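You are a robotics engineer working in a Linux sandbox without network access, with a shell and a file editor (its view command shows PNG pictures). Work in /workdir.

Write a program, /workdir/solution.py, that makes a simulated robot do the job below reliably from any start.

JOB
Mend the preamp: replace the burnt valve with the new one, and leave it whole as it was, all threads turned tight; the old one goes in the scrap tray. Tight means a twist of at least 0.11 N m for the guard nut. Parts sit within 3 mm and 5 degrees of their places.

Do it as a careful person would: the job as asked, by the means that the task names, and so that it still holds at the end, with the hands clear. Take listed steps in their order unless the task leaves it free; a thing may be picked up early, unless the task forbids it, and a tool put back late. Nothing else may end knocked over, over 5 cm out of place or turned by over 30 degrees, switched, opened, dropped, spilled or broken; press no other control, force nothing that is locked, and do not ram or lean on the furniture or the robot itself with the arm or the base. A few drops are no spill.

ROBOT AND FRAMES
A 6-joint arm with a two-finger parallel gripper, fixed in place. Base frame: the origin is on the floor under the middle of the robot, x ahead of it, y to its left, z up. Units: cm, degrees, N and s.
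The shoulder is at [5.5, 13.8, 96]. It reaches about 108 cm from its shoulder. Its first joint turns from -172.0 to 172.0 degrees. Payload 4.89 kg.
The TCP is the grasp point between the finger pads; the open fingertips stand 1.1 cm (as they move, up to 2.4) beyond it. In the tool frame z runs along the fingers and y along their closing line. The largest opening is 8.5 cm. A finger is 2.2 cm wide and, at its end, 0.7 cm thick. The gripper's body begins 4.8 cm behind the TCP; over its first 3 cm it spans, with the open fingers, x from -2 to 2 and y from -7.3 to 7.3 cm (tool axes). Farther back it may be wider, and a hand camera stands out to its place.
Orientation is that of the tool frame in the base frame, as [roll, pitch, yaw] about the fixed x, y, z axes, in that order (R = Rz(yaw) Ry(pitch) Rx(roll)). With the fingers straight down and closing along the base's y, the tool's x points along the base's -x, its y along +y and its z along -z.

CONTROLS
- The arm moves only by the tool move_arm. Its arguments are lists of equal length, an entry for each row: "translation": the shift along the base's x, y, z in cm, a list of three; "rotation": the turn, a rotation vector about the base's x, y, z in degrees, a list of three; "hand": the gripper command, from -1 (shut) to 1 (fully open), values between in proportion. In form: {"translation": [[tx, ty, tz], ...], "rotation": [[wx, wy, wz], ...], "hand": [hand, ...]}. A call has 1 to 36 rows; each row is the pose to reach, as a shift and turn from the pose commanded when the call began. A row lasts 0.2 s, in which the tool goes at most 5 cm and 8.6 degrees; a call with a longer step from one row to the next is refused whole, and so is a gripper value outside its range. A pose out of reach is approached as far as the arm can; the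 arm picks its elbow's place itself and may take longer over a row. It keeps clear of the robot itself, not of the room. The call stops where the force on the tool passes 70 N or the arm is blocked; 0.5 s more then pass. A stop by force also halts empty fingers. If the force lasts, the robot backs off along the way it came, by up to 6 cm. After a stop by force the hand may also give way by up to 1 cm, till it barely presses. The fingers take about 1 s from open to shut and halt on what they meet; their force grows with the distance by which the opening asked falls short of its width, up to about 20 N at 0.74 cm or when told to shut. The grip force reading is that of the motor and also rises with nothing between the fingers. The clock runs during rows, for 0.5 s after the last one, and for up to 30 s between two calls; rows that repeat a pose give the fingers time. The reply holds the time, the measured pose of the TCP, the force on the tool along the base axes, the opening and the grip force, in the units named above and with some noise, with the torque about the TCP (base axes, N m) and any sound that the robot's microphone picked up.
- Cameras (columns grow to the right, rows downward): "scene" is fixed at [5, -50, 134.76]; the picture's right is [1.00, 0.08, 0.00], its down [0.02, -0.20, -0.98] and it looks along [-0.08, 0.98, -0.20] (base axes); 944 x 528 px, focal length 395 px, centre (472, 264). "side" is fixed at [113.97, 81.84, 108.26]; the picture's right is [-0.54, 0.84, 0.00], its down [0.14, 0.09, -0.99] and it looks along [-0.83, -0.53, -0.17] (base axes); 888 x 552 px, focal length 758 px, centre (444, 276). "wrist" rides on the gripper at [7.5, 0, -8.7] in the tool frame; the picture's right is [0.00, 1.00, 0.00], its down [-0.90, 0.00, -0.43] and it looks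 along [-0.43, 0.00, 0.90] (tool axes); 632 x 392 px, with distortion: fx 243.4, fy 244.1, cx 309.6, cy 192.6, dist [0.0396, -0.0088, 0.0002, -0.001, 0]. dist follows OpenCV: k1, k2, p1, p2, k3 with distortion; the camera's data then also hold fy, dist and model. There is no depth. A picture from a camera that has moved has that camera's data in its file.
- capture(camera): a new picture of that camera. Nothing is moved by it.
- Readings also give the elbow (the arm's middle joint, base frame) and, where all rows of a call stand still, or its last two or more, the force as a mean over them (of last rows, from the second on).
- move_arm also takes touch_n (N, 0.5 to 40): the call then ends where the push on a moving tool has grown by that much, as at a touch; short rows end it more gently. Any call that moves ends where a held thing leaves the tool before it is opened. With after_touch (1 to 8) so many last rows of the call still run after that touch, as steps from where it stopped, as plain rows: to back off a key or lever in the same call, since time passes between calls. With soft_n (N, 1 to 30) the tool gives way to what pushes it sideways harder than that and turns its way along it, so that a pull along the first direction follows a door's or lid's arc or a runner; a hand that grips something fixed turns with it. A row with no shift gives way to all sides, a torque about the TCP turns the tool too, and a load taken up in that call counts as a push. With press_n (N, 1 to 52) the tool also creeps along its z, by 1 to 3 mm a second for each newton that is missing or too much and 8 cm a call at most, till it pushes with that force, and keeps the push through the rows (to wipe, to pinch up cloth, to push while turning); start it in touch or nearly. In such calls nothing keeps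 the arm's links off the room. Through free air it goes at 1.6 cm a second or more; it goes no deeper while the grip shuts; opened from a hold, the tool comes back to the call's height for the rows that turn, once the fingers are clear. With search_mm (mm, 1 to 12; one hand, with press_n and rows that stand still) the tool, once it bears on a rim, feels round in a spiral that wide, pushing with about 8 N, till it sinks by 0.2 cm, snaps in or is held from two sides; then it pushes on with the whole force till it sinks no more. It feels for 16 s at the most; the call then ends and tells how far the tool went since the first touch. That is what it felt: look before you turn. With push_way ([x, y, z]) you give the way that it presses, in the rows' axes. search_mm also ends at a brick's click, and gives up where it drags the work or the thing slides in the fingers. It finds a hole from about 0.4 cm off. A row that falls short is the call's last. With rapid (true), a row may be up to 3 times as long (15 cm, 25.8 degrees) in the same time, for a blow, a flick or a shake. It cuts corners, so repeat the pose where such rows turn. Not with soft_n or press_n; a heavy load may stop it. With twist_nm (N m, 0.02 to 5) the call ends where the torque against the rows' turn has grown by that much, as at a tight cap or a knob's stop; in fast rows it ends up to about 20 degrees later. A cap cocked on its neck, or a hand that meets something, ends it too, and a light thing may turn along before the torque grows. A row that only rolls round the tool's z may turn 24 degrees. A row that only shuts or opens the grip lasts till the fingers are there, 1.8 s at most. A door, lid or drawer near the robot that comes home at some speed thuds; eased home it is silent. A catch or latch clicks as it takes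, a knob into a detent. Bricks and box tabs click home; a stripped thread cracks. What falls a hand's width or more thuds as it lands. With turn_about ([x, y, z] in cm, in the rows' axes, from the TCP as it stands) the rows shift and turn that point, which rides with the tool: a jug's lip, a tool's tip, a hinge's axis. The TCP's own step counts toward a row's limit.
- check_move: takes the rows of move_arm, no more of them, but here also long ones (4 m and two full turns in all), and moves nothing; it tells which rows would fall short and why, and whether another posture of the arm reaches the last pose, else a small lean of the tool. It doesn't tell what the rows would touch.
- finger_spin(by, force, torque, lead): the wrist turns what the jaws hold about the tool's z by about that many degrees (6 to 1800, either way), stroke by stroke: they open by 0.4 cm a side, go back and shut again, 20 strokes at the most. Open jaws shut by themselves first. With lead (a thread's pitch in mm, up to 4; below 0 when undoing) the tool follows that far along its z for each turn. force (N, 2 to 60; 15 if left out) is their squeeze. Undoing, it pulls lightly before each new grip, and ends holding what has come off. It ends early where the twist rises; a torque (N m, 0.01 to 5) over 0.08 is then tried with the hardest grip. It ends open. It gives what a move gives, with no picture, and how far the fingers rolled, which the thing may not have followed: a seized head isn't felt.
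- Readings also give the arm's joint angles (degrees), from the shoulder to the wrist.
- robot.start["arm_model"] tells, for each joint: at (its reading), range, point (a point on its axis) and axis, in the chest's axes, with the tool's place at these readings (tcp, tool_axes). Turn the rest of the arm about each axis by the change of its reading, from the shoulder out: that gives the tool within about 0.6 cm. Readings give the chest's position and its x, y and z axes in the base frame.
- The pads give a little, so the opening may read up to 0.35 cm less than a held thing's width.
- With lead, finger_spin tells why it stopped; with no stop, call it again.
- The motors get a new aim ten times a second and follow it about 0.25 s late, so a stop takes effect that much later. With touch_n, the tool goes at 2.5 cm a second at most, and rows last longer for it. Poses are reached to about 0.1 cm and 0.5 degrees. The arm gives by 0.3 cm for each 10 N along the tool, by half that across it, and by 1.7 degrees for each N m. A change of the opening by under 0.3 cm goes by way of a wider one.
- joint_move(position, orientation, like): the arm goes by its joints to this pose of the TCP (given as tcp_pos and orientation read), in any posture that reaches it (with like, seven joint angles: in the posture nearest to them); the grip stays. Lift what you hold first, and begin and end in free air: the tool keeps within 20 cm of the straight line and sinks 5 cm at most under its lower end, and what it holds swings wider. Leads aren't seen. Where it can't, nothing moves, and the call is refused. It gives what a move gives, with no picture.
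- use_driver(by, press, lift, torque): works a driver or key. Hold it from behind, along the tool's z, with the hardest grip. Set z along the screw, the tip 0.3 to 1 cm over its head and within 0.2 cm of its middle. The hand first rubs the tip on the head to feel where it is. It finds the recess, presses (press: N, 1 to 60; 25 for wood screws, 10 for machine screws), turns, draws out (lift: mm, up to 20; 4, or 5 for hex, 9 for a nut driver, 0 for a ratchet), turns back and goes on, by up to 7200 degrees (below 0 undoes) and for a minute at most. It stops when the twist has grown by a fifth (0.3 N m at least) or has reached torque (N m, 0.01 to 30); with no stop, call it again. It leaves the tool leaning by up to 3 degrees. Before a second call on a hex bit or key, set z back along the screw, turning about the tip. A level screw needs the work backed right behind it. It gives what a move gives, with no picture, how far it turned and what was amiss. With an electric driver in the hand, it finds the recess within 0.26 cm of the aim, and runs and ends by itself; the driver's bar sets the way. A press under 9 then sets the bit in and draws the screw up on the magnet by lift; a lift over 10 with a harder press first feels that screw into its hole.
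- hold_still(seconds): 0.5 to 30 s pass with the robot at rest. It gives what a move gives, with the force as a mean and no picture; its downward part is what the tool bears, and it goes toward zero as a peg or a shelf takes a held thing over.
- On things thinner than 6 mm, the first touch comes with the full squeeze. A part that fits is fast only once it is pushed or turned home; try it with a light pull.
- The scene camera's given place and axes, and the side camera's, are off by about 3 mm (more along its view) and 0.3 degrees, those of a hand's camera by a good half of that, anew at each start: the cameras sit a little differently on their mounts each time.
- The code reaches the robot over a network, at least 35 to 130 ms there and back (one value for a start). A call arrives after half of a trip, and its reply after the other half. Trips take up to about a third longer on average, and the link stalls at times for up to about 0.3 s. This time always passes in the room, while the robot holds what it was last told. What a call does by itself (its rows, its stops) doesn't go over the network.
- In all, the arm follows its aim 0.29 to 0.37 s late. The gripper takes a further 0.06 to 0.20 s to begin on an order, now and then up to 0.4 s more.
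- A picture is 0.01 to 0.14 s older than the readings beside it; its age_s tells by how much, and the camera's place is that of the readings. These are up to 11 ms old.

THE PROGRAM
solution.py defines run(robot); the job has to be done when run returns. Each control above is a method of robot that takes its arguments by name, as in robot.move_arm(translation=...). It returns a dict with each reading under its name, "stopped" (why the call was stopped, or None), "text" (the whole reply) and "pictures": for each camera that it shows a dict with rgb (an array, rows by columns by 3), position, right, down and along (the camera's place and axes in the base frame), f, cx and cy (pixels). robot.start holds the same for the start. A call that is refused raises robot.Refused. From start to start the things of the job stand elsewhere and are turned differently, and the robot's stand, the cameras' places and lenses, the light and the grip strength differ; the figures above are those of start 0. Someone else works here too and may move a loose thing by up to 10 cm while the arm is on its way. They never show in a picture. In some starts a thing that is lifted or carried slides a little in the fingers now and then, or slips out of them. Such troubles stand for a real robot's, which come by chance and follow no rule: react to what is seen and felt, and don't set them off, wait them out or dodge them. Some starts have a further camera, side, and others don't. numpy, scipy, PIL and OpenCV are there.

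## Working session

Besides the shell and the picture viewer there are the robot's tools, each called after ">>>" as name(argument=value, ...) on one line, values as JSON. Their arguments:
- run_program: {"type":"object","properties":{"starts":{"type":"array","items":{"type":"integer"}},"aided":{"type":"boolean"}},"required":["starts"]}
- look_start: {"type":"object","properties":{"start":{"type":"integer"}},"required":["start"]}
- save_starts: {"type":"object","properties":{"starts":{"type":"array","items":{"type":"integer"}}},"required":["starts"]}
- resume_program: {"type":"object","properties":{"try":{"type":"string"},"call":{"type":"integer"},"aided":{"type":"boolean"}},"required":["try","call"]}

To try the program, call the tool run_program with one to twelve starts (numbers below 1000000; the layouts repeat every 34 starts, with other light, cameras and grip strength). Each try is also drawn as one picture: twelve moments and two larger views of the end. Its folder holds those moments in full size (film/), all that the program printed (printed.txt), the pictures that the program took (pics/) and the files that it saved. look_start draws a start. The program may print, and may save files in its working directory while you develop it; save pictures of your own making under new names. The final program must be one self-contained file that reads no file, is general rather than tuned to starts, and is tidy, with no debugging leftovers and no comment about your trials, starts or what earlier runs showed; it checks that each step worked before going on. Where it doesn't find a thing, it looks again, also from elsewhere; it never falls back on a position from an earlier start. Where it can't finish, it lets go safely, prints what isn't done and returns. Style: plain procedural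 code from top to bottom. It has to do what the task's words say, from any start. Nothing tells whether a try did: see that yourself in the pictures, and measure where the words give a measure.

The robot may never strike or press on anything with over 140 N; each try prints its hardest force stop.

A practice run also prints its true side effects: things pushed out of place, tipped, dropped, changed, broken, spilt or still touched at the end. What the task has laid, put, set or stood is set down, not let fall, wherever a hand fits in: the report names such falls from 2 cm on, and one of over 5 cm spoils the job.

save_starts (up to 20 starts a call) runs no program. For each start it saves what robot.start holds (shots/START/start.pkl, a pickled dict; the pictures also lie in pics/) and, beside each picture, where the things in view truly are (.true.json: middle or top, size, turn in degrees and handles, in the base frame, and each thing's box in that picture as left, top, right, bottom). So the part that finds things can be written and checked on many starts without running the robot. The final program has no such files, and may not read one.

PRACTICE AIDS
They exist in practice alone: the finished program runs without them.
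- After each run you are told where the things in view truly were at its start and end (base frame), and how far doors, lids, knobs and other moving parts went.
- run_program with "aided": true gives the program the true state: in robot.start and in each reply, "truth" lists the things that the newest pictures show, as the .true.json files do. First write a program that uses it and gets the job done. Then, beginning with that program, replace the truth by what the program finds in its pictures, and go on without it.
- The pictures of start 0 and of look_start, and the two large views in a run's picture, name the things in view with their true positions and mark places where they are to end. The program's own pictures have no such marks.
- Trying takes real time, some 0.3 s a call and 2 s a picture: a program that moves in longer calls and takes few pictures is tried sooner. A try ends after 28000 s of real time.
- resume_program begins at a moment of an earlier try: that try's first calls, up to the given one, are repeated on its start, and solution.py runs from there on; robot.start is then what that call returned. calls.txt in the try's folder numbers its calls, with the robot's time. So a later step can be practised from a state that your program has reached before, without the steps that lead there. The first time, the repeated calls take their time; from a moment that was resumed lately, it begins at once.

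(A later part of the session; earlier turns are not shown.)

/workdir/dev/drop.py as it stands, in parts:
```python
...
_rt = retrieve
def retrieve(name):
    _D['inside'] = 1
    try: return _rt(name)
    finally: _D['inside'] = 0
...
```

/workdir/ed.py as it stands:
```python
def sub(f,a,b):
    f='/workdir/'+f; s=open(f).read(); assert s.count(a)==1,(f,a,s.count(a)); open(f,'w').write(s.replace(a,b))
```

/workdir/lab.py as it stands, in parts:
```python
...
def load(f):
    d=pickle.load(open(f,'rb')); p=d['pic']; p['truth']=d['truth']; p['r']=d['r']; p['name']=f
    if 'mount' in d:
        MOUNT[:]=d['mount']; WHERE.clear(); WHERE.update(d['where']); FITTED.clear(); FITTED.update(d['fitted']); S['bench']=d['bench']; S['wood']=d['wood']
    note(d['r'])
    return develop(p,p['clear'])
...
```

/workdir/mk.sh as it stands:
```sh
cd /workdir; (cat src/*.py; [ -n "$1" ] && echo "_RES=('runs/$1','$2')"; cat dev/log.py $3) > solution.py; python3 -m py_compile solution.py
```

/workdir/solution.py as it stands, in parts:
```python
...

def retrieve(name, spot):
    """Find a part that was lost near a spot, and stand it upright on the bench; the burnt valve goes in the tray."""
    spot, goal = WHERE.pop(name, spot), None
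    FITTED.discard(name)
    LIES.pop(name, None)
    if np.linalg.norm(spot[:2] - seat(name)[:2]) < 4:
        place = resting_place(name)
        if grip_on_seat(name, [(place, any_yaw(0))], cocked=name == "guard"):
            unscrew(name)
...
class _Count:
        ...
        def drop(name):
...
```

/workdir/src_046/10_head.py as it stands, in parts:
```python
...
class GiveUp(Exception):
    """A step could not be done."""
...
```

```bash
cd /workdir && cp solution_046.bak solution.py; for d in runs/049_*; do echo $d; grep -E '!!!|(straddle|take_up|set_down|feel_in).*False|find_fallen|MOVED' $d/log.txt | grep -v 'Lost guard\|test over' | sed -E "s/array//g; s/[(),']//g; s/ +/ /g; s/!!! //; s/(straddle|take_up|set_down|find_fallen).*->/\1/; s/shield \[[^]]*\]/sh/" | cut -c1-110 | awk '/DROP/{printf "\n"} {printf "%s;", $0}'; echo; done
```

```text
runs/049_start20
 94.6 straddle True; 335.9 straddle True; 569.7 straddle True;
 580.0 DROP 0 8.7 [0.7 0.6] [sh 0 0 guard [ 1.3 1.6 11.7] 7 38]; 619.0 OFF 70; 708.4 straddle True;
 718.9 DROP 1 7.6 [1.3 1.4] [sh -3 8 guard [3. 0.7 7.9] 0 22]; 775.9 OFF 87; 872.5 straddle True;
 882.2 DROP 2 3.7 [-0.3 0.6] [sh -14 0 guard [-0.3 0.1 8.3] 0 8]; 922.9 OFF 73; 1005.1 straddle True;
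 1015.0 DROP 3 7.1 [0.3 0.5] [sh -13 0 guard [0.3 0.2 8.2] 4 15]; 1072.5 OFF 84; 1150.1 straddle True;
 1158.8 DROP 4 5.3 [-0.1 0. ] [sh -15 0 guard [ 0.2 -0.1 8. ] 1 6]; 1203.4 OFF 69;
runs/049_start21
 87.5 straddle True; 330.0 straddle True; 561.5 straddle True;
 572.6 DROP 0 7.9 [-1. 1.7] [sh 0 3 guard [-1.9 0.5 7.9] -8 17]; 613.6 OFF 70; 701.3 straddle True;
 712.4 DROP 1 8.9 [ 0.6 -0.7] [sh 7 0 guard [ 0.5 -0.3 8.3] -22 8]; 760.2 OFF 75; 848.8 straddle True;
 858.1 DROP 2 5.3 [-0.1 -0.3] [sh 7 0 guard [-0.2 -0.1 8. ] 4 7]; 898.2 OFF 68; 992.2 straddle True;
 1002.1 DROP 3 6.6 [ 0.1 -0.2] [sh 7 0 guard [ 0.1 -0. 7.2] 1 0]; 1047.0 OFF 71; 1129.6 straddle True;
 1139.3 DROP 4 5.6 [ 0.3 -0.5] [sh 8 0 guard [ 0.4 -0.3 8.3] 2 2]; 1179.7 OFF 67;
runs/049_start22
 93.0 straddle True; 329.9 straddle True; 564.0 straddle True;
 575.7 DROP 0 8.9 [-1.5 -1.1] [sh 9 2 guard [-1.9 -0.4 8. ] 3 14]; 617.1 OFF 72; 707.6 straddle True;
 718.0 DROP 1 7.7 [ 0.1 -0.1] [sh 10 0 guard [ 0.2 -0.1 8.3] -5 2]; 759.0 OFF 68; 849.7 straddle True;
 859.8 DROP 2 6.7 [0.2 0.2] [sh 10 0 guard [0.3 0.1 8.3] -5 0]; 902.6 OFF 71; 994.2 straddle True;
 1004.1 DROP 3 2.3 [0.1 0.3] [sh 10 0 guard [0.3 0.1 8. ] 3 6]; 1046.3 OFF 70; 1150.8 straddle True;
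 1161.1 DROP 4 3.7 [ 0. -0.5] [sh 9 0 guard [0.2 0. 8.3] 4 12]; 1210.3 OFF 86;
runs/049_start23
 80.0 straddle True; 334.8 straddle True; 562.2 straddle True;
 570.9 DROP 0 5.2 [ 0.2 -0.2] [sh 0 0 guard [0.2 0. 8. ] -4 5]; 612.2 OFF 72; 693.3 straddle True;
 702.4 DROP 1 6.5 [-0.1 0.3] [sh 0 0 guard [-0.1 0.1 8.3] -7 0]; 744.9 OFF 69; 828.7 straddle True;
 836.6 DROP 2 3.8 [-0.2 -0. ] [sh 0 0 guard [0.1 0. 7.2] -1 0]; 879.3 OFF 72; 963.0 straddle True;
 971.3 DROP 3 4.7 [-0.1 -0. ] [sh 0 0 guard [0.1 0. 7.2] -1 0]; 1011.8 OFF 69; 1093.6 straddle True;
 1102.5 DROP 4 3.2 [ 0. -0.5] [sh -1 0 guard [0.1 0. 8.3] 3 11]; 1145.2 OFF 69;
runs/049_start24
 135.8 straddle True; 385.0 straddle True; 600.8 Lost inner nut; 607.7 find_fallen [ 78.86 31.94 75.97 139.74]; 665.1 find_fallen [ 64.03 42.8 75.97 146.12]; 709.0 find_fallen [ 64.03 42.84 75.97 326.12]; 745.0 straddle True;
 754.6 DROP 0 6.6 [ 0.1 -0.6] [sh 0 0 guard [ 0.1 -0.1 8.3] -3 11]; 794.3 OFF 83; 916.6 feel_in -39.22 -> False; 1020.1 straddle True;
 1029.4 DROP 1 2.0 [0.2 0.1] [sh 0 0 guard [0.2 0. 8.3] -4 0]; 1071.9 OFF 83; 1111.9 take_up False; 1205.6 straddle True;
 1214.5 DROP 2 5.6 [0. 0.2] [sh 0 0 guard [ 0.2 -0. 7.9] 6 11]; 1257.8 OFF 79; 1380.0 straddle True;
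 1389.3 DROP 3 6.2 [-0.1 0.5] [sh 0 0 guard [-0.3 0.2 8.3] -1 4]; 1434.4 OFF 88;
runs/049_start25
 89.2 straddle True; 318.2 straddle True; 542.9 straddle True;
 552.0 DROP 0 5.4 [0.2 0.6] [sh 0 0 guard [0.2 0. 8.3] -4 12]; 593.3 OFF 67; 623.4 straddle False; 702.3 straddle True;
 711.6 DROP 1 2.2 [-0.2 0.7] [sh 0 0 guard [-0.1 0.1 8.3] 2 9]; 747.1 OFF 60; 827.6 straddle True;
 837.7 DROP 2 8.4 [-0.1 -1.1] [sh 5 3 guard [-0. -0.3 8. ] -6 19]; 873.8 OFF 64; 967.4 straddle True;
 976.0 DROP 3 4.9 [-0. -0.3] [sh 14 0 guard [-0.1 -0.1 8. ] 5 7]; 1012.2 OFF 62; 1098.5 straddle True;
 1107.8 DROP 4 2.8 [-0.3 0.6] [sh 14 0 guard [-0.2 0.1 8.3] -4 9]; 1144.1 OFF 62;
runs/049_start26
 78.1 straddle True; 315.0 straddle True; 549.6 straddle True;
 558.5 DROP 0 2.3 [0.2 0.5] [sh 0 0 guard [ 0.1 -0.1 8.3] -2 11]; 595.1 OFF 69; 674.5 straddle True;
 684.8 DROP 1 9.0 [0.8 0.3] [sh 0 0 guard [0.6 0.3 8.3] 25 6]; 721.8 OFF 63; 814.0 straddle True;
 825.0 DROP 2 8.5 [-0.5 1.8] [sh 0 1 guard [-12.1 19.4 3.3] 46 107]; 831.2 pic 042_None MOVED scrap [63.8 58.5 76.4] [63.2 58.3 76.4] MOVED scrap tray [63.8 58.5 77.1] [63.2 58.3; 851.1 take_up False; 863.9 find_fallen [70.9 62.27 75.99 26.52]; 899.5 take_up False; 908.2 find_fallen [70.05 64.07 75.99 23.94]; 953.8 find_fallen [ 88.7 17.05 75.99 -116.87]; 991.9 find_fallen [ 88.76 17.07 75.99 -26.14]; 1025.9 find_fallen [ 88.64 17.07 75.99 -117.18]; 1083.1 find_fallen [88.69 17.01 75.99 63.53]; 1083.1 OFF 292; 1217.6 straddle True;
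 1227.1 DROP 3 3.8 [-0.1 0.6] [sh -1 0 guard [-0.1 -0. 8.3] -4 11]; 1269.2 OFF 71;
runs/049_start27
 102.3 straddle True; 344.5 straddle True; 583.1 straddle True;
 593.0 DROP 0 3.4 [-0.1 0.3] [sh 0 0 guard [-0.2 0.2 8. ] -4 5]; 637.9 OFF 79; 725.2 straddle True;
 734.2 DROP 1 4.1 [ 0.2 -0.1] [sh 0 0 guard [ 0.1 -0.1 8.3] -3 0]; 775.7 OFF 74; 865.5 straddle True;
 875.7 DROP 2 7.1 [0.1 0.2] [sh 0 0 guard [-0.3 0. 8. ] -5 7]; 915.5 OFF 73; 937.9 straddle False; 1030.6 straddle True;
 1041.5 DROP 3 8.4 [0.2 0.8] [sh -1 1 guard [0.2 0.4 8.1] 11 17]; 1082.0 OFF 70; 1166.5 straddle True;
 1176.0 DROP 4 5.3 [0.3 0.7] [sh -1 1 guard [0.3 0.2 8.2] -1 15]; 1217.6 OFF 75;
runs/049_start28
 89.8 straddle True; 329.6 straddle True; 570.7 straddle True;
 579.7 DROP 0 3.8 [ 0.2 -0.6] [sh -1 0 guard [ 0. -0.2 8.3] -2 9]; 621.1 OFF 77; 709.9 straddle True;
 719.1 DROP 1 2.1 [ 0.1 -0.5] [sh 0 0 guard [-0.1 -0.1 7.2] -1 0]; 761.3 OFF 67; 848.6 straddle True;
 857.8 DROP 2 5.0 [0.2 0.2] [sh 0 0 guard [-0.3 -0. 8. ] -4 7]; 902.2 OFF 73; 997.0 straddle True;
 1006.1 DROP 3 2.5 [0.1 0.1] [sh 0 0 guard [-0.1 -0. 7.2] -1 0]; 1045.6 OFF 69; 1065.0 straddle False; 1145.6 straddle True;
 1156.5 DROP 4 7.8 [-0.5 -1.5] [sh 11 3 guard [-0.4 -0.4 8. ] -2 19]; 1201.7 OFF 79;
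runs/049_start29
 85.3 straddle True; 329.1 straddle True; 567.7 straddle True;
 578.6 DROP 0 8.4 [0.9 0.8] [sh -5 0 guard [16.9 11.4 2.4] 39 90]; 601.6 take_up False; 609.0 find_fallen [ 87.45 26.12 75.97 -31.45]; 654.3 find_fallen [ 83.57 22.38 75.97 -113.52]; 666.4 straddle False; 673.2 find_fallen [ 87.73 14.05 75.97 -113.47]; 713.4 find_fallen [ 83.68 22.54 75.97 -113.34]; 753.7 find_fallen [ 83.58 22.63 75.97 -22.79]; 789.3 find_fallen [ 83.7 22.44 75.97 -113.24]; 850.8 find_fallen [83.66 22.43 75.97 67.41]; 850.8 OFF 308; 987.9 straddle True;
 997.2 DROP 1 5.3 [ 0.2 -0.7] [sh -5 0 guard [ 0.3 -0. 8.2] 0 13]; 1037.1 OFF 69; 1114.6 straddle True;
 1124.5 DROP 2 6.6 [-0.1 0.6] [sh -6 0 guard [-0.1 0. 8.3] 3 11]; 1167.8 OFF 72; 1254.3 straddle True;
 1263.4 DROP 3 5.0 [-0.2 -0. ] [sh -6 0 guard [-0.1 0. 7.2] 0 0]; 1304.6 OFF 66;
runs/049_start30
 86.1 straddle True; 321.4 straddle True; 552.2 straddle True;
 561.7 DROP 0 5.4 [-0. -0.2] [sh 0 0 guard [ 0.1 -0.1 7.2] 1 0]; 603.4 OFF 74; 687.9 straddle True;
 698.3 DROP 1 7.9 [1.2 0. ] [sh -4 0 guard [ 2.4 -0. 8. ] 5 10]; 735.7 OFF 67; 823.4 straddle True;
 833.2 DROP 2 7.3 [-0.3 0. ] [sh -5 0 guard [-0.3 0. 8.3] -1 0]; 871.8 OFF 67; 963.6 straddle True;
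 974.0 DROP 3 7.7 [-0.6 -1.9] [sh -10 2 guard [-2.3 -1.2 9.6] -16 44]; 1022.6 OFF 76; 1113.5 straddle True;
 1122.9 DROP 4 6.2 [-0.3 0.4] [sh -15 0 guard [-0.2 0.1 8.3] -3 6]; 1161.4 OFF 70;
runs/049_start31
 101.7 straddle True; 344.0 straddle True; 583.2 straddle True;
 593.0 DROP 0 4.8 [-0.2 -0.2] [sh 0 0 guard [-0.3 -0.1 8.3] -6 1]; 630.9 OFF 74; 727.4 straddle True;
 737.8 DROP 1 2.3 [0.2 0.5] [sh 4 0 guard [-0.1 0. 7.2] 0 0]; 771.8 OFF 67; 868.3 straddle True;
 878.9 DROP 2 8.4 [-0.5 -0. ] [sh 4 0 guard [-0.5 -0.2 8.3] -13 1]; 915.3 OFF 71; 1002.5 straddle True;
 1012.5 DROP 3 4.7 [0.3 0.6] [sh 5 0 guard [0.2 0.1 8.3] -4 10]; 1053.0 OFF 68; 1160.3 straddle True;
 1170.5 DROP 4 6.7 [ 0.3 -0. ] [sh 5 0 guard [ 0.3 -0.1 8.3] 5 0]; 1205.6 OFF 69;
```

```bash
cd /workdir && grep -c DROP runs/049*/log.txt | awk -F: '{s+=$2} END{print s}'; grep -c "! OFF" runs/049*/log.txt | awk -F: '{s+=$2} END{print s}'; w(){ awk -v a=$2 -v b=$3 '$1>=a && $1<=b' runs/049_start$1/log.txt | grep -v "share\|choose_grip" | sed -E 's/ +/ /g' | cut -c1-150; echo; }; w 25 586 650; w 27 908 960; w 24 1100 1135
```

```text
57
57
 589.3 * TOUCH [88.77, 24.28, 80.08] [179.9, 0.0, 162.7] F [-0.1, -1.6, -0.7] w 4.78 
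 593.3 set_down [88.83 24.31 75.98] -17.54 1.10 None -> True
 593.3 retrieve guard [ 72.24 48.89 92.56 -21.27] -> None
 593.3 !!! OFF 67
 594.1 === STEP put_on:guard call 133 real 779
 597.6 pic 025_preamp 
 601.2 pic 026_preamp 
 601.2 refine preamp [0. 0. 0. 0.11] 0.78
 601.2 is_there [pic pic] preamp [ 72.34 49.31 75.98 -17.33] 0.78 -> True
 601.2 inspect preamp -> [ 72.34 49.31 75.98 -17.33]
 601.2 locate preamp -> [ 72.33 49.31 75.98 -17.44]
 608.3 pic 027_guard 
 608.3 refine guard [ 0.04 -0.07 0. -0.02] 0.9
 608.3 is_there [pic] guard [ 88.88 24.24 75.98 -17.56] 0.90 -> True
 608.3 inspect guard -> [ 88.88 24.24 75.98 -17.56]
 608.3 locate guard [-17.54 162.46] -> [ 88.88 24.24 75.98 -17.56]
 615.3 pic 028_guard 
 615.3 measure guard [ 0. -0.01 0. -0.06] 0.77
 615.3 still_there guard -> True
 621.7 * TOUCH [88.96, 24.24, 84.24] [179.9, -0.2, 162.4] F [-0.8, -0.3, 2.3] w 6.83 
 623.4 straddle guard [88.88 24.24 75.98] -17.56 0.00 -> False
 630.2 pic 029_guard 
 630.2 refine guard [ 0.07 0.18 0. -0.9 ] 0.04
 630.2 is_there [pic] guard [ 88.95 24.42 75.98 -18.46] 0.04 -> False
 630.2 inspect guard -> None
 632.4 pic 030_guard 
 634.7 pic 031_guard 
 634.7 refine guard [-0.01 -0.02 0. -0.22] 0.77
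 634.7 is_there [pic] guard [ 85.54 30.15 75.98 151.06] 0.77 -> True
 634.7 inspect guard -> [ 85.54 30.15 75.98 151.06]
 634.7 locate guard [-17.56 162.44] -> [ 85.54 30.15 75.98 -28.94]
 642.0 pic 032_guard 
 642.0 measure guard [ 0.02 -0.04 0. 0.13] 0.78
 642.0 still_there guard -> True

 911.5 * TOUCH [89.95, 21.94, 80.45] [180.0, 0.0, 98.3] F [0.5, -0.8, -0.1] w 4.82 
 915.5 set_down [90.01 22.04 75.98] -81.94 1.10 None -> True
 915.5 retrieve guard [ 74.44 36.85 94.31 -88.05] -> None
 915.5 !!! OFF 73
 916.5 === STEP put_on:guard call 289 real 1160
 920.1 pic 044_preamp 
 924.1 pic 045_preamp 
 924.1 refine preamp [0.02 0.03 0. 0.06] 0.88
 924.1 is_there [pic pic] preamp [ 76.03 37.07 75.98 -81.8 ] 0.88 -> True
 924.1 inspect preamp -> [ 76.03 37.07 75.98 -81.8 ]
 924.1 locate preamp -> [ 76.01 37.04 75.98 -81.86]
 927.3 pic 046_guard 
 927.3 refine guard [-0.15 -0.17 0. 0.86] 0.84
 927.3 is_there [pic] guard [ 89.86 21.87 75.98 -81.07] 0.84 -> True
 927.3 inspect guard -> [ 89.86 21.87 75.98 -81.07]
 927.3 locate guard [-81.94 98.06] -> [ 89.86 21.87 75.98 -81.07]
 929.4 pic 047_guard 
 929.4 measure guard [ 0.03 -0.01 0. 0.15] 0.82
 929.4 still_there guard -> True
 936.1 * TOUCH [89.84, 21.9, 84.27] [179.8, 0.0, 98.7] F [-0.3, 1.2, 1.3] w 6.84 
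 937.9 straddle guard [89.86 21.87 75.98] -81.07 0.00 -> False
 939.7 pic 048_guard 
 939.7 refine guard [-0.63 0.37 0. 0.94] 0.05
 939.7 is_there [pic] guard [ 89.23 22.25 75.98 -80.14] 0.05 -> False
 939.7 inspect guard -> None
 942.0 pic 049_guard 
 944.3 pic 050_guard 
 944.3 refine guard [-0. -0.03 0. -0.27] 0.83
 944.3 is_there [pic] guard [94.84 24.04 75.98 99.45] 0.83 -> True
 944.3 inspect guard -> [94.84 24.04 75.98 99.45]
 944.3 locate guard [-81.07 98.93] -> [ 94.84 24.04 75.98 -80.55]
 946.5 pic 051_guard 
 946.5 measure guard [ 0.03 -0.02 0. -0.06] 0.86
 946.5 still_there guard -> True

 1105.2 straddle guard [59.59 52.26 75.97] -39.54 0.00 -> True
 1111.9 take_up guard [59.59 52.26 75.97] 0.00 -> False
 1113.7 pic 051_guard 
 1113.7 refine guard [-0.52 0.6 0. -0.87] 0.03
 1113.7 is_there [pic] guard [ 59.07 52.86 75.97 -40.41] 0.03 -> False
 1113.7 inspect guard -> None
 1115.8 pic 052_guard 
 1118.2 pic 053_guard 
 1118.2 refine guard [ 0.41 -0.38 0. 0.17] 0.73
 1118.2 is_there [pic] guard [ 67.57 50.25 75.97 139.75] 0.73 -> True
 1118.2 inspect guard -> [ 67.57 50.25 75.97 139.75]
 1118.2 locate guard [-39.54 140.46] -> [ 67.57 50.25 75.97 -40.25]
 1120.0 pic 054_guard 
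 1120.0 measure guard [ 0.02 -0.04 0. -0.07] 0.63
 1120.0 still_there guard -> True
 1134.9 straddle guard [67.57 50.25 75.97] -40.25 0.00 -> True
```

```bash
cd /workdir && cp -r src src_049 && cat > dev/pre.py <<'E'

_P = dict(nut=.5, guard=0, shield=1, valve=1)
E
cat > dev/post.py <<'E'

_SEED = 11
_ps2 = persist
def persist(step, name):
    if (step.__name__, name) == ('put_on', 'guard') or time.time() - _T0 > 1900: raise GiveUp('test over')
    _ps2(step, name)
_lk = look
def look(wanted=None):
    if time.time() - _T0 > 2350: raise ValueError('test timed out')
    return _lk(wanted)
E
./mk.sh "" "" "dev/pre.py dev/drop.py dev/post.py"
```

```text
(no output)
```

>>> run_program(starts=[20,21,22,23,24,25,26,27,28,29,30,31], aided=true)

```text
start 20: the program ran to its end; ended at 634 s after 148 calls; force stops 0; side effects: none; picture: runs/050_start20/film.png
truly, at the start (base frame, cm): valve preamp middle [68.7, 52.1, 81.6], turned -34.0 degrees; valve shield middle [71.8, 50.5, 82.8], turned -34.0 degrees; valve guard middle [71.8, 50.5, 83.2], turned -34.0 degrees; new valve middle [84.7, 39.2, 79.2], turned -11.0 degrees; guard nut middle [68.8, 52.5, 87.1], turned -34.0 degrees; guard nut middle [74.8, 48.5, 87.1], turned -34.0 degrees; scrap top [61.6, 69.6, 76.4], turned -35.0 degrees
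truly, at the end (base frame, cm): valve preamp middle [68.7, 52.1, 81.6], turned -34.0 degrees; valve shield middle [53.2, 62.0, 77.4], turned -28.0 degrees; valve guard middle [88.3, 28.0, 79.3], turned -34.0 degrees; new valve middle [84.7, 39.2, 79.2], turned -11.0 degrees; guard nut middle [70.8, 39.5, 76.6], turned 31.0 degrees; guard nut middle [51.2, 63.1, 76.6], turned 113.0 degrees; burnt valve middle [71.8, 50.5, 82.7], turned -34.0 degrees; scrap top [61.6, 69.6, 76.4], turned -35.0 degrees; scrap tray middle [61.6, 69.6, 77.1], turned -35.0 degrees; pliers middle [77.6, 81.3, 76.8], turned -17.0 degrees; valve holder middle [85.1, 41.4, 76.6], turned -11.0 degrees; tool drawer middle [80.9, 50.5, 62.3], slid to 0.0 (shut 0.0, open 32.0)
truly, parts that move: tool drawer slides from 0 (shut) to 320 (open) mm: 0 at the start, 0 to 0 on the way, 0 at the end; cleaning cupboard door turns from 0 (shut) to 100 (open) degrees: 0 at the start, 0 to 0 on the way, 0 at the end
CRASH TypeError('retrieve() takes 1 positional argument but 2 were given')
t 633.6 real 686

start 21: the program ran to its end; ended at 545 s after 99 calls; force stops 0; side effects: none; picture: runs/050_start21/film.png
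truly, at the start (base frame, cm): valve preamp middle [61.2, 53.5, 81.6], turned -60.0 degrees; valve shield middle [63.3, 50.6, 82.8], turned -60.0 degrees; valve guard middle [63.3, 50.6, 83.2], turned -60.0 degrees; new valve middle [78.4, 41.4, 79.2], turned -59.0 degrees; guard nut middle [61.5, 53.8, 87.1], turned -60.0 degrees; guard nut middle [65.2, 47.5, 87.1], turned -60.0 degrees; scrap top [78.7, 61.6, 76.4], turned 51.0 degrees
truly, at the end (base frame, cm): valve preamp middle [61.2, 53.5, 81.6], turned -60.0 degrees; valve shield middle [63.3, 50.6, 82.8], turned -60.0 degrees; valve guard middle [63.3, 50.6, 83.2], turned -60.0 degrees; new valve middle [78.4, 41.4, 79.2], turned -59.0 degrees; guard nut middle [67.7, 38.8, 76.6], turned -32.0 degrees; guard nut middle [80.4, 27.1, 76.6], turned 89.0 degrees; scrap top [78.7, 61.6, 76.4], turned 51.0 degrees; valve holder middle [80.3, 42.6, 76.6], turned -59.0 degrees; tool drawer middle [73.9, 50.6, 62.3], slid to 0.0 (shut 0.0, open 32.0); scrap tray middle [78.7, 61.6, 77.1], turned 51.0 degrees; pliers middle [70.5, 81.3, 76.8], turned -17.0 degrees
truly, parts that move: tool drawer slides from 0 (shut) to 320 (open) mm: 0 at the start, 0 to 0 on the way, 0 at the end; heat knob turns from 0 (shut) to 270 (open) degrees: 0 at the start, 0 to 0 on the way, 0 at the end
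CRASH TypeError('retrieve() takes 1 positional argument but 2 were given')
t 544.9 real 604

start 22: the program ran to its end; ended at 642 s after 147 calls; force stops 0; side effects: none; picture: runs/050_start22/film.png
truly, at the start (base frame, cm): valve preamp middle [73.7, 34.8, 81.6], turned -55.0 degrees; valve shield middle [76.0, 32.1, 82.8], turned -55.0 degrees; valve guard middle [76.0, 32.1, 83.2], turned -55.0 degrees; new valve middle [86.6, 41.8, 79.2], turned -64.0 degrees; guard nut middle [74.0, 35.1, 87.1], turned -55.0 degrees; guard nut middle [78.1, 29.2, 87.1], turned -55.0 degrees; scrap top [75.7, 57.0, 76.4], turned 177.0 degrees
truly, at the end (base frame, cm): valve preamp middle [73.7, 34.8, 81.6], turned -55.0 degrees; valve shield middle [76.0, 32.1, 82.8], turned -55.0 degrees; valve guard middle [55.5, 59.6, 79.3], turned -55.0 degrees; new valve middle [86.6, 41.8, 79.2], turned -64.0 degrees; guard nut middle [58.4, 47.7, 76.6], turned 91.0 degrees; guard nut middle [89.0, 19.1, 76.6], turned 87.0 degrees; burnt valve middle [76.0, 32.1, 82.7], turned -55.0 degrees; scrap top [75.7, 57.0, 76.4], turned 177.0 degrees; valve holder middle [88.6, 42.8, 76.6], turned -64.0 degrees; scrap tray middle [75.7, 57.0, 77.1], turned 177.0 degrees; tool drawer middle [80.9, 43.5, 62.3], slid to 0.0 (shut 0.0, open 32.0)
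truly, parts that move: tool drawer slides from 0 (shut) to 320 (open) mm: 0 at the start, 0 to 0 on the way, 0 at the end
CRASH TypeError('retrieve() takes 1 positional argument but 2 were given')
t 642.1 real 755

start 23: the program ran to its end; ended at 602 s after 154 calls; force stops 0; side effects: none; picture: runs/050_start23/film.png
truly, at the start (base frame, cm): valve preamp middle [76.5, 36.7, 81.6], turned -53.0 degrees; valve shield middle [78.9, 34.2, 82.8], turned -53.0 degrees; valve guard middle [78.9, 34.2, 83.2], turned -53.0 degrees; new valve middle [88.4, 20.9, 79.2], turned -19.0 degrees; guard nut middle [76.7, 37.0, 87.1], turned -53.0 degrees; guard nut middle [81.0, 31.3, 87.1], turned -53.0 degrees; scrap top [62.8, 50.7, 76.4], turned -21.0 degrees
truly, at the end (base frame, cm): valve preamp middle [76.5, 36.7, 81.6], turned -53.0 degrees; valve shield middle [78.9, 34.1, 82.8], turned -49.0 degrees; valve guard middle [61.7, 39.1, 79.3], turned -39.0 degrees; new valve middle [88.4, 20.9, 79.2], turned -19.0 degrees; guard nut middle [92.4, 7.7, 76.6], turned 76.0 degrees; guard nut middle [74.4, 24.7, 76.6], turned 13.0 degrees; burnt valve middle [78.9, 34.1, 82.7], turned -53.0 degrees; scrap top [62.8, 50.7, 76.4], turned -21.0 degrees; valve holder middle [89.1, 22.9, 76.6], turned -19.0 degrees; scrap tray middle [62.8, 50.7, 77.1], turned -21.0 degrees; tool drawer middle [84.5, 32.9, 62.3], slid to 0.0 (shut 0.0, open 32.0); pliers middle [81.2, 63.6, 76.8], turned -17.0 degrees; open pedal shell middle [102.2, 59.1, 77.8], turned -69.0 degrees
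truly, parts that move: tool drawer slides from 0 (shut) to 320 (open) mm: 0 at the start, 0 to 0 on the way, 0 at the end; heat knob turns from 0 (shut) to 270 (open) degrees: 0 at the start, 0 to 0 on the way, 0 at the end; cleaning cupboard door turns from 0 (shut) to 100 (open) degrees: 0 at the start, 0 to 0 on the way, 0 at the end
CRASH TypeError('retrieve() takes 1 positional argument but 2 were given')
t 602.2 real 729

start 24: the program ran to its end; ended at 343 s after 79 calls; force stops 0; side effects: none; picture: runs/050_start24/film.png
truly, at the start (base frame, cm): valve preamp middle [81.5, 42.7, 81.6], turned -39.0 degrees; valve shield middle [84.5, 40.8, 82.8], turned -39.0 degrees; valve guard middle [84.5, 40.8, 83.2], turned -39.0 degrees; new valve middle [85.6, 24.2, 79.2], turned -22.0 degrees; guard nut middle [81.7, 43.1, 87.1], turned -39.0 degrees; guard nut middle [87.3, 38.5, 87.1], turned -39.0 degrees; scrap top [71.3, 60.5, 76.4], turned -46.0 degrees
truly, at the end (base frame, cm): valve preamp middle [81.5, 42.7, 81.6], turned -39.0 degrees; valve shield middle [84.5, 40.8, 82.8], turned -39.0 degrees; valve guard middle [84.5, 40.8, 83.2], turned -39.0 degrees; new valve middle [85.6, 24.2, 79.2], turned -22.0 degrees; guard nut middle [81.7, 43.1, 87.1], turned -39.0 degrees; guard nut middle [74.4, 33.0, 76.6], turned 126.0 degrees; scrap top [71.3, 60.5, 76.4], turned -46.0 degrees; valve holder middle [86.4, 26.3, 76.6], turned -22.0 degrees; tool drawer middle [88.0, 36.4, 62.3], slid to 0.0 (shut 0.0, open 32.0); scrap tray middle [71.3, 60.5, 77.1], turned -46.0 degrees; pliers middle [84.7, 67.1, 76.8], turned -17.0 degrees; open pedal shell middle [105.7, 62.6, 77.8], turned -69.0 degrees
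truly, parts that move: tool drawer slides from 0 (shut) to 320 (open) mm: 0 at the start, 0 to 0 on the way, 0 at the end; cleaning cupboard door turns from 0 (shut) to 100 (open) degrees: 0 at the start, 0 to 0 on the way, 0 at the end
CRASH TypeError('retrieve() takes 1 positional argument but 2 were given')
t 342.7 real 384

start 25: the program ran to its end; ended at 281 s after 59 calls; force stops 0; side effects: none; picture: runs/050_start25/film.png
truly, at the start (base frame, cm): valve preamp middle [69.0, 50.0, 81.6], turned -17.0 degrees; valve shield middle [72.4, 49.3, 82.8], turned -17.0 degrees; valve guard middle [72.4, 49.3, 83.2], turned -17.0 degrees; new valve middle [80.8, 37.9, 79.2], turned -42.0 degrees; guard nut middle [69.0, 50.4, 87.1], turned -17.0 degrees; guard nut middle [75.8, 48.3, 87.1], turned -17.0 degrees; scrap top [54.7, 65.8, 76.4], turned -62.0 degrees
truly, at the end (base frame, cm): valve preamp middle [69.0, 50.0, 81.6], turned -17.0 degrees; valve shield middle [72.4, 49.3, 82.8], turned -17.0 degrees; valve guard middle [72.4, 49.3, 83.2], turned -17.0 degrees; new valve middle [80.8, 37.9, 79.2], turned -42.0 degrees; guard nut middle [69.0, 50.4, 87.1], turned -17.0 degrees; guard nut middle [67.8, 39.1, 76.6], turned 117.0 degrees; scrap top [54.7, 65.8, 76.4], turned -62.0 degrees; valve holder middle [82.3, 39.5, 76.6], turned -42.0 degrees; tool drawer middle [77.4, 47.0, 62.3], slid to 0.0 (shut 0.0, open 32.0); scrap tray middle [54.7, 65.8, 77.1], turned -62.0 degrees; pliers middle [74.1, 77.7, 76.8], turned -17.0 degrees; open pedal shell middle [95.1, 73.2, 77.8], turned -69.0 degrees
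truly, parts that move: tool drawer slides from 0 (shut) to 320 (open) mm: 0 at the start, 0 to 0 on the way, 0 at the end; heat knob turns from 0 (shut) to 270 (open) degrees: 0 at the start, 0 to 0 on the way, 0 at the end
CRASH TypeError('retrieve() takes 1 positional argument but 2 were given')
t 280.8 real 351

start 26: the program ran to its end; ended at 521 s after 94 calls; force stops 0; side effects: pa nut0 on the floor; picture: runs/050_start26/film.png
truly, at the start (base frame, cm): valve preamp middle [72.6, 41.4, 81.6], turned -20.0 degrees; valve shield middle [76.0, 40.6, 82.8], turned -20.0 degrees; valve guard middle [76.0, 40.6, 83.2], turned -20.0 degrees; new valve middle [83.4, 30.5, 79.2], turned -66.0 degrees; guard nut middle [72.6, 41.8, 87.1], turned -20.0 degrees; guard nut middle [79.4, 39.3, 87.1], turned -20.0 degrees; scrap top [63.8, 58.5, 76.4], turned -67.0 degrees
truly, at the end (base frame, cm): valve preamp middle [72.6, 41.4, 81.6], turned -20.0 degrees; valve shield middle [76.0, 40.5, 82.8], turned -20.0 degrees; valve guard middle [76.0, 40.6, 83.2], turned -20.0 degrees; new valve middle [83.4, 30.5, 79.2], turned -66.0 degrees; guard nut middle [49.1, -9.6, 0.6], turned -16.0 degrees; guard nut middle [54.1, 47.4, 76.6], turned 123.0 degrees; scrap top [63.8, 58.5, 76.4], turned -67.0 degrees; valve holder middle [85.4, 31.4, 76.6], turned -66.0 degrees; scrap tray middle [63.8, 58.5, 77.1], turned -67.0 degrees; tool drawer middle [80.9, 36.4, 62.3], slid to 0.0 (shut 0.0, open 32.0); pliers middle [77.6, 67.2, 76.8], turned -17.0 degrees; open pedal shell middle [98.6, 62.6, 77.8], turned -69.0 degrees
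truly, parts that move: tool drawer slides from 0 (shut) to 320 (open) mm: 0 at the start, 0 to 0 on the way, 0 at the end; heat knob turns from 0 (shut) to 270 (open) degrees: 0 at the start, 0 to 0 on the way, 0 at the end
CRASH TypeError('retrieve() takes 1 positional argument but 2 were given')
t 520.5 real 631

start 27: the program ran to its end; ended at 675 s after 150 calls; force stops 0; side effects: pa shield on the floor; picture: runs/050_start27/film.png
truly, at the start (base frame, cm): valve preamp middle [75.2, 40.5, 81.6], turned -82.0 degrees; valve shield middle [76.0, 37.1, 82.8], turned -82.0 degrees; valve guard middle [76.0, 37.1, 83.2], turned -82.0 degrees; new valve middle [92.8, 37.4, 79.2], turned -43.0 degrees; guard nut middle [75.5, 40.7, 87.1], turned -82.0 degrees; guard nut middle [76.5, 33.6, 87.1], turned -82.0 degrees; scrap top [63.1, 59.4, 76.4], turned -81.0 degrees
truly, at the end (base frame, cm): valve preamp middle [75.2, 40.5, 81.6], turned -82.0 degrees; valve shield middle [38.1, 32.2, 1.5], turned -72.0 degrees; valve guard middle [90.0, 22.1, 79.3], turned -82.0 degrees; new valve middle [92.8, 37.4, 79.2], turned -43.0 degrees; guard nut middle [79.0, 25.6, 76.6], turned 36.0 degrees; guard nut middle [61.0, 46.1, 76.6], turned -118.0 degrees; burnt valve middle [76.0, 37.1, 82.7], turned -82.0 degrees; scrap top [63.1, 59.4, 76.4], turned -81.0 degrees; scrap tray middle [63.1, 59.4, 77.1], turned -81.0 degrees; valve holder middle [94.3, 39.0, 76.6], turned -43.0 degrees; tool drawer middle [84.5, 39.9, 62.3], slid to 0.0 (shut 0.0, open 32.0); pliers middle [81.2, 70.7, 76.8], turned -17.0 degrees
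truly, parts that move: tool drawer slides from 0 (shut) to 320 (open) mm: 0 at the start, 0 to 0 on the way, 0 at the end
CRASH TypeError('retrieve() takes 1 positional argument but 2 were given')
t 674.9 real 782

start 28: the program ran to its end; ended at 292 s after 65 calls; force stops 0; side effects: none; picture: runs/050_start28/film.png
truly, at the start (base frame, cm): valve preamp middle [75.4, 48.5, 81.6], turned -60.0 degrees; valve shield middle [77.5, 45.6, 82.8], turned -60.0 degrees; valve guard middle [77.5, 45.6, 83.2], turned -60.0 degrees; new valve middle [86.1, 36.3, 79.2], turned -62.0 degrees; guard nut middle [75.7, 48.7, 87.1], turned -60.0 degrees; guard nut middle [79.3, 42.5, 87.1], turned -60.0 degrees; scrap top [67.0, 67.1, 76.4], turned -61.0 degrees
truly, at the end (base frame, cm): valve preamp middle [75.4, 48.5, 81.6], turned -60.0 degrees; valve shield middle [77.5, 45.6, 82.8], turned -60.0 degrees; valve guard middle [77.5, 45.6, 83.2], turned -60.0 degrees; new valve middle [86.1, 36.3, 79.2], turned -62.0 degrees; guard nut middle [75.7, 48.7, 87.1], turned -60.0 degrees; guard nut middle [65.7, 46.8, 76.6], turned -48.0 degrees; scrap top [67.0, 67.1, 76.4], turned -61.0 degrees; scrap tray middle [67.0, 67.1, 77.1], turned -61.0 degrees; valve holder middle [88.1, 37.3, 76.6], turned -62.0 degrees; tool drawer middle [84.5, 47.0, 62.3], slid to 0.0 (shut 0.0, open 32.0); pliers middle [81.2, 77.7, 76.8], turned -17.0 degrees
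truly, parts that move: tool drawer slides from 0 (shut) to 320 (open) mm: 0 at the start, 0 to 0 on the way, 0 at the end
CRASH TypeError('retrieve() takes 1 positional argument but 2 were given')
t 292.4 real 367

start 29: the program ran to its end; ended at 615 s after 139 calls; force stops 0; side effects: none; picture: runs/050_start29/film.png
truly, at the start (base frame, cm): valve preamp middle [69.7, 41.8, 81.6], turned -71.0 degrees; valve shield middle [71.2, 38.6, 82.8], turned -71.0 degrees; valve guard middle [71.2, 38.6, 83.2], turned -71.0 degrees; new valve middle [85.8, 36.4, 79.2], turned -49.0 degrees; guard nut middle [70.1, 42.0, 87.1], turned -71.0 degrees; guard nut middle [72.4, 35.2, 87.1], turned -71.0 degrees; scrap top [60.6, 64.7, 76.4], turned -37.0 degrees; scrap tray middle [60.6, 64.7, 77.1], turned -37.0 degrees
truly, at the end (base frame, cm): valve preamp middle [69.7, 41.8, 81.6], turned -71.0 degrees; valve shield middle [62.7, 45.2, 78.9], turned -71.0 degrees; valve guard middle [83.2, 22.0, 79.3], turned -71.0 degrees; new valve middle [85.8, 36.4, 79.2], turned -49.0 degrees; guard nut middle [72.6, 26.0, 76.6], turned -8.0 degrees; guard nut middle [54.2, 46.0, 76.6], turned 77.0 degrees; burnt valve middle [71.2, 38.6, 82.7], turned -71.0 degrees; scrap top [60.6, 64.7, 76.4], turned -37.0 degrees; scrap tray middle [60.6, 64.7, 77.1], turned -37.0 degrees; pliers middle [74.1, 70.7, 76.8], turned -17.0 degrees; valve holder middle [87.5, 37.9, 76.6], turned -49.0 degrees; tool drawer middle [77.4, 39.9, 62.3], slid to 0.0 (shut 0.0, open 32.0); open pedal shell middle [95.1, 66.1, 77.8], turned -69.0 degrees
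truly, parts that move: tool drawer slides from 0 (shut) to 320 (open) mm: 0 at the start, 0 to 0 on the way, 0 at the end; cleaning cupboard door turns from 0 (shut) to 100 (open) degrees: 0 at the start, 0 to 0 on the way, 0 at the end
CRASH TypeError('retrieve() takes 1 positional argument but 2 were given')
t 615.2 real 706

start 30: the program ran to its end; ended at 283 s after 60 calls; force stops 0; side effects: none; picture: runs/050_start30/film.png
truly, at the start (base frame, cm): valve preamp middle [66.7, 54.6, 81.6], turned -39.0 degrees; valve shield middle [69.7, 52.7, 82.8], turned -39.0 degrees; valve guard middle [69.7, 52.7, 83.2], turned -39.0 degrees; new valve middle [65.4, 34.6, 79.2], turned -55.0 degrees; guard nut middle [66.9, 55.0, 87.1], turned -39.0 degrees; guard nut middle [72.5, 50.5, 87.1], turned -39.0 degrees; scrap top [49.3, 66.5, 76.4], turned -58.0 degrees
truly, at the end (base frame, cm): valve preamp middle [66.7, 54.6, 81.6], turned -39.0 degrees; valve shield middle [69.7, 52.7, 82.8], turned -39.0 degrees; valve guard middle [69.7, 52.7, 83.2], turned -39.0 degrees; new valve middle [65.4, 34.6, 79.2], turned -55.0 degrees; guard nut middle [66.9, 55.0, 87.1], turned -39.0 degrees; guard nut middle [61.2, 48.1, 76.6], turned 102.0 degrees; scrap top [49.3, 66.5, 76.4], turned -58.0 degrees; valve holder middle [67.2, 35.9, 76.6], turned -55.0 degrees; scrap tray middle [49.3, 66.5, 77.1], turned -58.0 degrees; tool drawer middle [70.3, 47.0, 62.3], slid to 0.0 (shut 0.0, open 32.0); pliers middle [67.0, 77.7, 76.8], turned -17.0 degrees; open pedal shell middle [88.0, 73.2, 77.8], turned -69.0 degrees; pedal circuit board middle [100.1, 64.7, 77.0], turned -41.0 degrees
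truly, parts that move: tool drawer slides from 0 (shut) to 320 (open) mm: 0 at the start, 0 to 0 on the way, 0 at the end; heat knob turns from 0 (shut) to 270 (open) degrees: 0 at the start, 0 to 0 on the way, 0 at the end
CRASH TypeError('retrieve() takes 1 positional argument but 2 were given')
t 283.1 real 353

start 31: the program ran to its end; ended at 302 s after 60 calls; force stops 0; side effects: none; picture: runs/050_start31/film.png
truly, at the start (base frame, cm): valve preamp middle [70.4, 51.6, 81.6], turned -13.0 degrees; valve shield middle [73.9, 51.3, 82.8], turned -13.0 degrees; valve guard middle [73.9, 51.3, 83.2], turned -13.0 degrees; new valve middle [69.6, 31.5, 79.2], turned -63.0 degrees; guard nut middle [70.4, 52.1, 87.1], turned -13.0 degrees; guard nut middle [77.4, 50.4, 87.1], turned -13.0 degrees; scrap top [53.5, 59.5, 76.4], turned -38.0 degrees; scrap tray middle [53.5, 59.5, 77.1], turned -38.0 degrees
truly, at the end (base frame, cm): valve preamp middle [70.4, 51.6, 81.6], turned -13.0 degrees; valve shield middle [73.9, 51.2, 82.8], turned -13.0 degrees; valve guard middle [73.9, 51.2, 83.2], turned -13.0 degrees; new valve middle [69.6, 31.5, 79.2], turned -63.0 degrees; guard nut middle [70.4, 52.1, 87.1], turned -13.0 degrees; guard nut middle [79.4, 45.2, 76.6], turned 124.0 degrees; scrap top [53.5, 59.5, 76.4], turned -38.0 degrees; valve holder middle [71.6, 32.5, 76.6], turned -63.0 degrees; tool drawer middle [73.9, 43.5, 62.3], slid to 0.0 (shut 0.0, open 32.0); open pedal shell middle [91.5, 69.7, 77.8], turned -69.0 degrees; pedal circuit board middle [103.6, 61.2, 77.0], turned -41.0 degrees; scrap tray middle [53.5, 59.5, 77.1], turned -38.0 degrees; pliers middle [70.5, 74.2, 76.8], turned -17.0 degrees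; solder reel middle [101.8, 77.1, 77.4], turned -25.0 degrees
truly, parts that move: tool drawer slides from 0 (shut) to 320 (open) mm: 0 at the start, 0 to 0 on the way, 0 at the end
CRASH TypeError('retrieve() takes 1 positional argument but 2 were given')
t 302.4 real 375
```

```bash
cd /workdir && cp solution_046.bak solution.py; python3 - <<'E'
from ed import sub
sub('dev/drop.py','def retrieve(name):','def retrieve(name, spot):')
sub('dev/drop.py','_rt(name)','_rt(name, spot)')
E
grep -h -B0 "DROP" runs/050*/log.txt; for k in 26 27; do grep -B6 -A4 "DROP" runs/050_start$k/log.txt | sed -E 's/ +/ /g' | cut -c1-170; grep free_place runs/050_start$k/log.txt; done; python3 - <<'E'
from PIL import Image
import glob,pickle
W=Image.new('RGB',(1264,392))
for i,k in enumerate((26,27)):
    f=sorted(glob.glob(f'runs/050_start{k}/*None.pkl'))[-1]
    W.paste(Image.fromarray(pickle.load(open(f,'rb'))['pic']['rgb']),(632*i,0))
W.save('pics/v.png')
E
echo; grep -l "Lost" runs/0[34]*/log.txt | wc -l;  grep -h "leaves\|left the\|slipped" runs/0[34]*/log.txt | sed -E 's/ +/ /g' | cut -c1-170 | tail -5
```

```text
  631.6 !!! DROP shield at [-12.83  -1.31  13.78]
--
  542.7 !!! DROP inner nut at [12.55 -2.18  3.99]
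--
  639.9 !!! DROP shield at [-0.03 -0.1  13.94]
--
  600.4 !!! DROP shield at [-0.57 -1.93 13.59]
--
  340.6 !!! DROP outer nut at [ -2.82 -12.62   1.67]
--
  278.9 !!! DROP outer nut at [ -1.22 -11.37   2.83]
--
  518.5 !!! DROP inner nut at [-2.61 -7.6  10.  ]
--
  672.7 !!! DROP shield at [ -5.24 -12.5    6.84]
--
  290.4 !!! DROP outer nut at [-7.62 -9.97  2.84]
--
  613.2 !!! DROP shield at [-11.22  -7.55   9.82]
--
  281.1 !!! DROP outer nut at [ -4.44 -10.6    4.24]
--
  300.2 !!! DROP outer nut at [ 7.85 -6.64 10.09]
 390.2 * [72.52, 41.81, 89.34] [179.7, -0.4, -7.7] F [0.7, -0.3, -0.5] w 2.57 -870.0 foot [-0.12 0.11 0.25]
 466.2 * [72.52, 41.79, 89.56] [-179.8, -0.4, -7.5] F [-0.9, 0.2, -0.4] w 2.57 -900.0 foot [-0.12 0.11 0.47]
 512.0 * it has come off its thread and is still held [72.56, 41.79, 90.1] [-179.8, 0.0, -7.3] F [-0.1, 0.4, 0.0] w 1.65 -540.0 foot [-0.09 0.11 1.01]
 513.3 unscrew inner nut -> None
 515.9 choose_grip inner nut -> [0 172.70]
 518.5 * thud, thud [71.05, 34.18, 88.59] [-179.7, 0.0, -7.3] F [0.3, 0.2, -0.1] w 2.88 
 518.5 !!! DROP inner nut at [-2.61 -7.6 10. ]
 520.5 !!! Lost inner nut
 520.5 !!! CRASH Traceback (most recent call last):
 File "solution.py", line 1591, in run
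 try: _run(robot)
   62.3 free_place outer nut -> [54.04 47.49 75.99]
  303.4 free_place inner nut -> [70.04 29.49 75.99]
 650.5 choose_grip shield -> [0.00 -82.00]
 662.6 straddle shield [ 76.01 37.04 79.88 -82. ] -82.00 0.00 False -> True
 664.6 take_up shield [ 76.01 37.04 79.88 -82. ] 0.00 -> True
 664.6 unscrew shield -> None
 668.4 choose_grip shield -> [0.00 -81.79]
 672.7 * thud [62.93, 40.52, 87.47] [-179.6, 0.2, 98.2] F [-0.5, 1.1, 0.6] w 4.17 
 672.7 !!! DROP shield at [ -5.24 -12.5 6.84]
 674.9 !!! Lost shield
 674.9 !!! CRASH Traceback (most recent call last):
 File "solution.py", line 1591, in run
 try: _run(robot)
   80.3 free_place outer nut -> [61.01 46.04 75.98]
  348.3 free_place inner nut -> [79.01 25.54 75.98]
  590.6 free_place guard -> [90.01 22.04 75.98]
  643.7 free_place shield -> [63.01 40.54 75.98]

88
 827.1 * stopped in row 13: the held thing left the tool; the commanded pose is now the measured on [81.78, 36.99, 84.08] [-179.9, -0.2, 119.8] F [-0.8, 0.0, -0.3] w 0.03
 1118.3 * stopped in row 20: the held thing left the tool; the commanded pose is now the measured on thud, thud [86.97, 28.63, 90.16] [135.2, -2.5, -179.6] F [-0.3, 0.5, 
 547.5 * stopped in row 6: the held thing left the tool; the commanded pose is now the measured one [70.01, 44.33, 94.54] [179.9, 0.4, 129.9] F [0.5, 0.5, 0.1] w 0.0 
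 284.7 * stopped in row 11: the held thing left the tool; the commanded pose is now the measured on [68.78, 36.78, 92.36] [179.5, 0.6, -15.9] F [0.9, -0.1, 0.2] w 0.03 
 599.0 * stopped in row 15: the held thing left the tool; the commanded pose is now the measured on [75.98, 30.45, 84.14] [-179.9, 0.1, -9.4] F [-0.6, -0.3, 0.3] w 0.02 
```

View /workdir/pics/v.png

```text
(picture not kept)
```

```bash
cd /workdir; cmp solution.py solution_046.bak && echo "solution = 046"; diff -rq src src_049; grep -n "def retrieve" dev/drop.py; python3 - <<'E'
import glob,re,collections
rows=[]
for f in sorted(glob.glob('runs/0[2345]*/log.txt')):
    ls=open(f).read().split('\n'); step=''; tu=0
    for i,l in enumerate(ls):
        if 'STEP' in l: step=l.split('STEP')[1].split(' call')[0].strip()
        if re.search('take_up .*True|unscrew',l): tu=float(l.split()[0])
        if 'held thing left' in l and not any('DROP' in x for x in ls[max(0,i-2):i+3]):
            rest='\n'.join(ls[i:]).split('=== STEP')[0]
            ok=bool(re.search(r'retrieve .*-> None',rest))
            p=re.search(r'\[(.*?)\]',l).group(1)
            rows.append((f[5:-8],step,round(float(l.split()[0])-tu,1),p,ok))
for r in rows[-45:]: print(*r)
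print(len(rows),collections.Counter(r[1] for r in rows))
E
```

```text
solution = 046
33:def retrieve(name, spot):Traceback (most recent call last):
  File "<stdin>", line 11, in <module>
AttributeError: 'NoneType' object has no attribute 'group'
```

```bash
cd /workdir && python3 - <<'E'
import glob,re,collections
rows=[]
for f in sorted(glob.glob('runs/0[2345]*/log.txt')):
    ls=open(f).read().split('\n'); step=''; tu=0
    for i,l in enumerate(ls):
        if 'STEP' in l: step=l.split('STEP')[1].split(' call')[0].strip()
        if re.search('take_up .*True|unscrew',l) and re.match(r' *\d',l): tu=float(l.split()[0])
        if 'held thing left' in l and '[' in l and not any('DROP' in x for x in ls[max(0,i-2):i+3]):
            rest='\n'.join(ls[i:]).split('=== STEP')[0]
            ok=bool(re.search(r'retrieve .*-> None',rest))
            p=re.search(r'\[(.*?)\]',l).group(1)
            rows.append((f[5:-8],step,round(float(l.split()[0])-tu,1),p,ok))
for r in rows[-45:]: print(*r)
print(len(rows),collections.Counter(r[1] for r in rows))
E
```

```text
029_start12 take_off:guard 4.0 53.74, 47.54, 94.93 True
030_start16 put_on:shield 7.1 76.52, 32.23, 94.4 False
030_start17 take_off:outer nut 11.6 61.66, 34.86, 91.52 True
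030_start17 take_off:guard 7.7 91.38, 10.74, 94.77 False
033_start1 take_off:shield 7.4 89.64, 12.89, 94.18 False
033_start3 take_off:guard 3.6 74.46, 37.44, 93.11 True
033_start3 take_off:guard 4.6 74.44, 37.4, 94.77 True
035_start12 put_on:outer nut 4.9 52.17, 59.38, 88.44 True
036_start72 take_off:inner nut 4.6 73.16, 40.03, 91.06 True
036_start75 take_off:outer nut 2.3 75.4, 34.54, 91.32 True
041_start112 put_on:guard 5.4 81.63, 44.0, 93.15 True
041_start115 put_on:guard 7.6 79.74, 41.16, 95.16 False
041_start120 take_off:guard 4.9 71.62, 53.79, 94.81 True
041_start120 put_on:outer nut 4.3 63.79, 52.69, 88.3 False
041_start120 put_on:outer nut 6.1 53.42, 60.59, 81.24 False
042_start103 take_off:shield 2.2 63.38, 35.01, 83.88 True
043_start108 take_off:inner nut 4.2 83.53, 9.77, 90.61 True
043_start120 put_on:outer nut 1.6 68.7, 57.2, 91.87 True
043_start120 put_on:outer nut 1.8 68.0, 56.68, 92.42 True
043_start120 put_on:outer nut 1.6 68.8, 56.89, 92.45 True
043_start120 put_on:outer nut 1.8 69.49, 55.3, 92.78 True
043_start120 put_on:outer nut 1.6 69.78, 54.79, 92.28 True
043_start120 put_on:outer nut 1.7 69.22, 54.99, 92.43 True
043_start120 put_on:outer nut 1.7 69.5, 54.73, 92.74 True
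043_start139 put_on:outer nut 1.5 71.64, 39.14, 91.56 False
043_start139 put_on:outer nut 1.4 71.53, 39.22, 91.62 False
043_start139 put_on:outer nut 1.5 71.61, 39.11, 91.55 False
044_start142 put_on:inner nut 4.9 80.13, 30.34, 90.96 True
044_start149 put_on:guard 6.4 82.8, 35.08, 94.38 False
044_start149 put_on:guard 3.8 85.25, 29.56, 84.18 False
045_start154 put_on:shield 4.9 81.78, 36.99, 84.08 True
045_start154 put_on:shield 4.7 86.97, 28.63, 90.16 True
045_start155 take_off:guard 3.9 70.01, 44.33, 94.54 True
045_start175 take_off:outer nut 5.9 68.78, 36.78, 92.36 True
049_start24 take_off:inner nut 6.9 75.98, 30.45, 84.14 True
35 Counter({'put_on:outer nut': 13, 'take_off:guard': 6, 'put_on:guard': 4, 'put_on:shield': 3, 'take_off:outer nut': 3, 'take_off:inner nut': 3, 'take_off:shield': 2, 'put_on:inner nut': 1})
```

```bash
cd /workdir && sed -i 's/_P = dict.*/_P = dict(nut=.5, guard=.4, shield=.8, valve=.6)/' dev/pre.py && sed -i "s/('put_on', 'guard')/('put_on', 'inner nut')/; s/_SEED = 11/_SEED = 12/" dev/post.py && ./mk.sh "" "" "dev/pre.py dev/drop.py dev/post.py" && grep -n "retrieve(" solution.py
```

```text
1438:def retrieve(name, spot):
1485:                retrieve(lost, spot)
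1684:def retrieve(name, spot):
```

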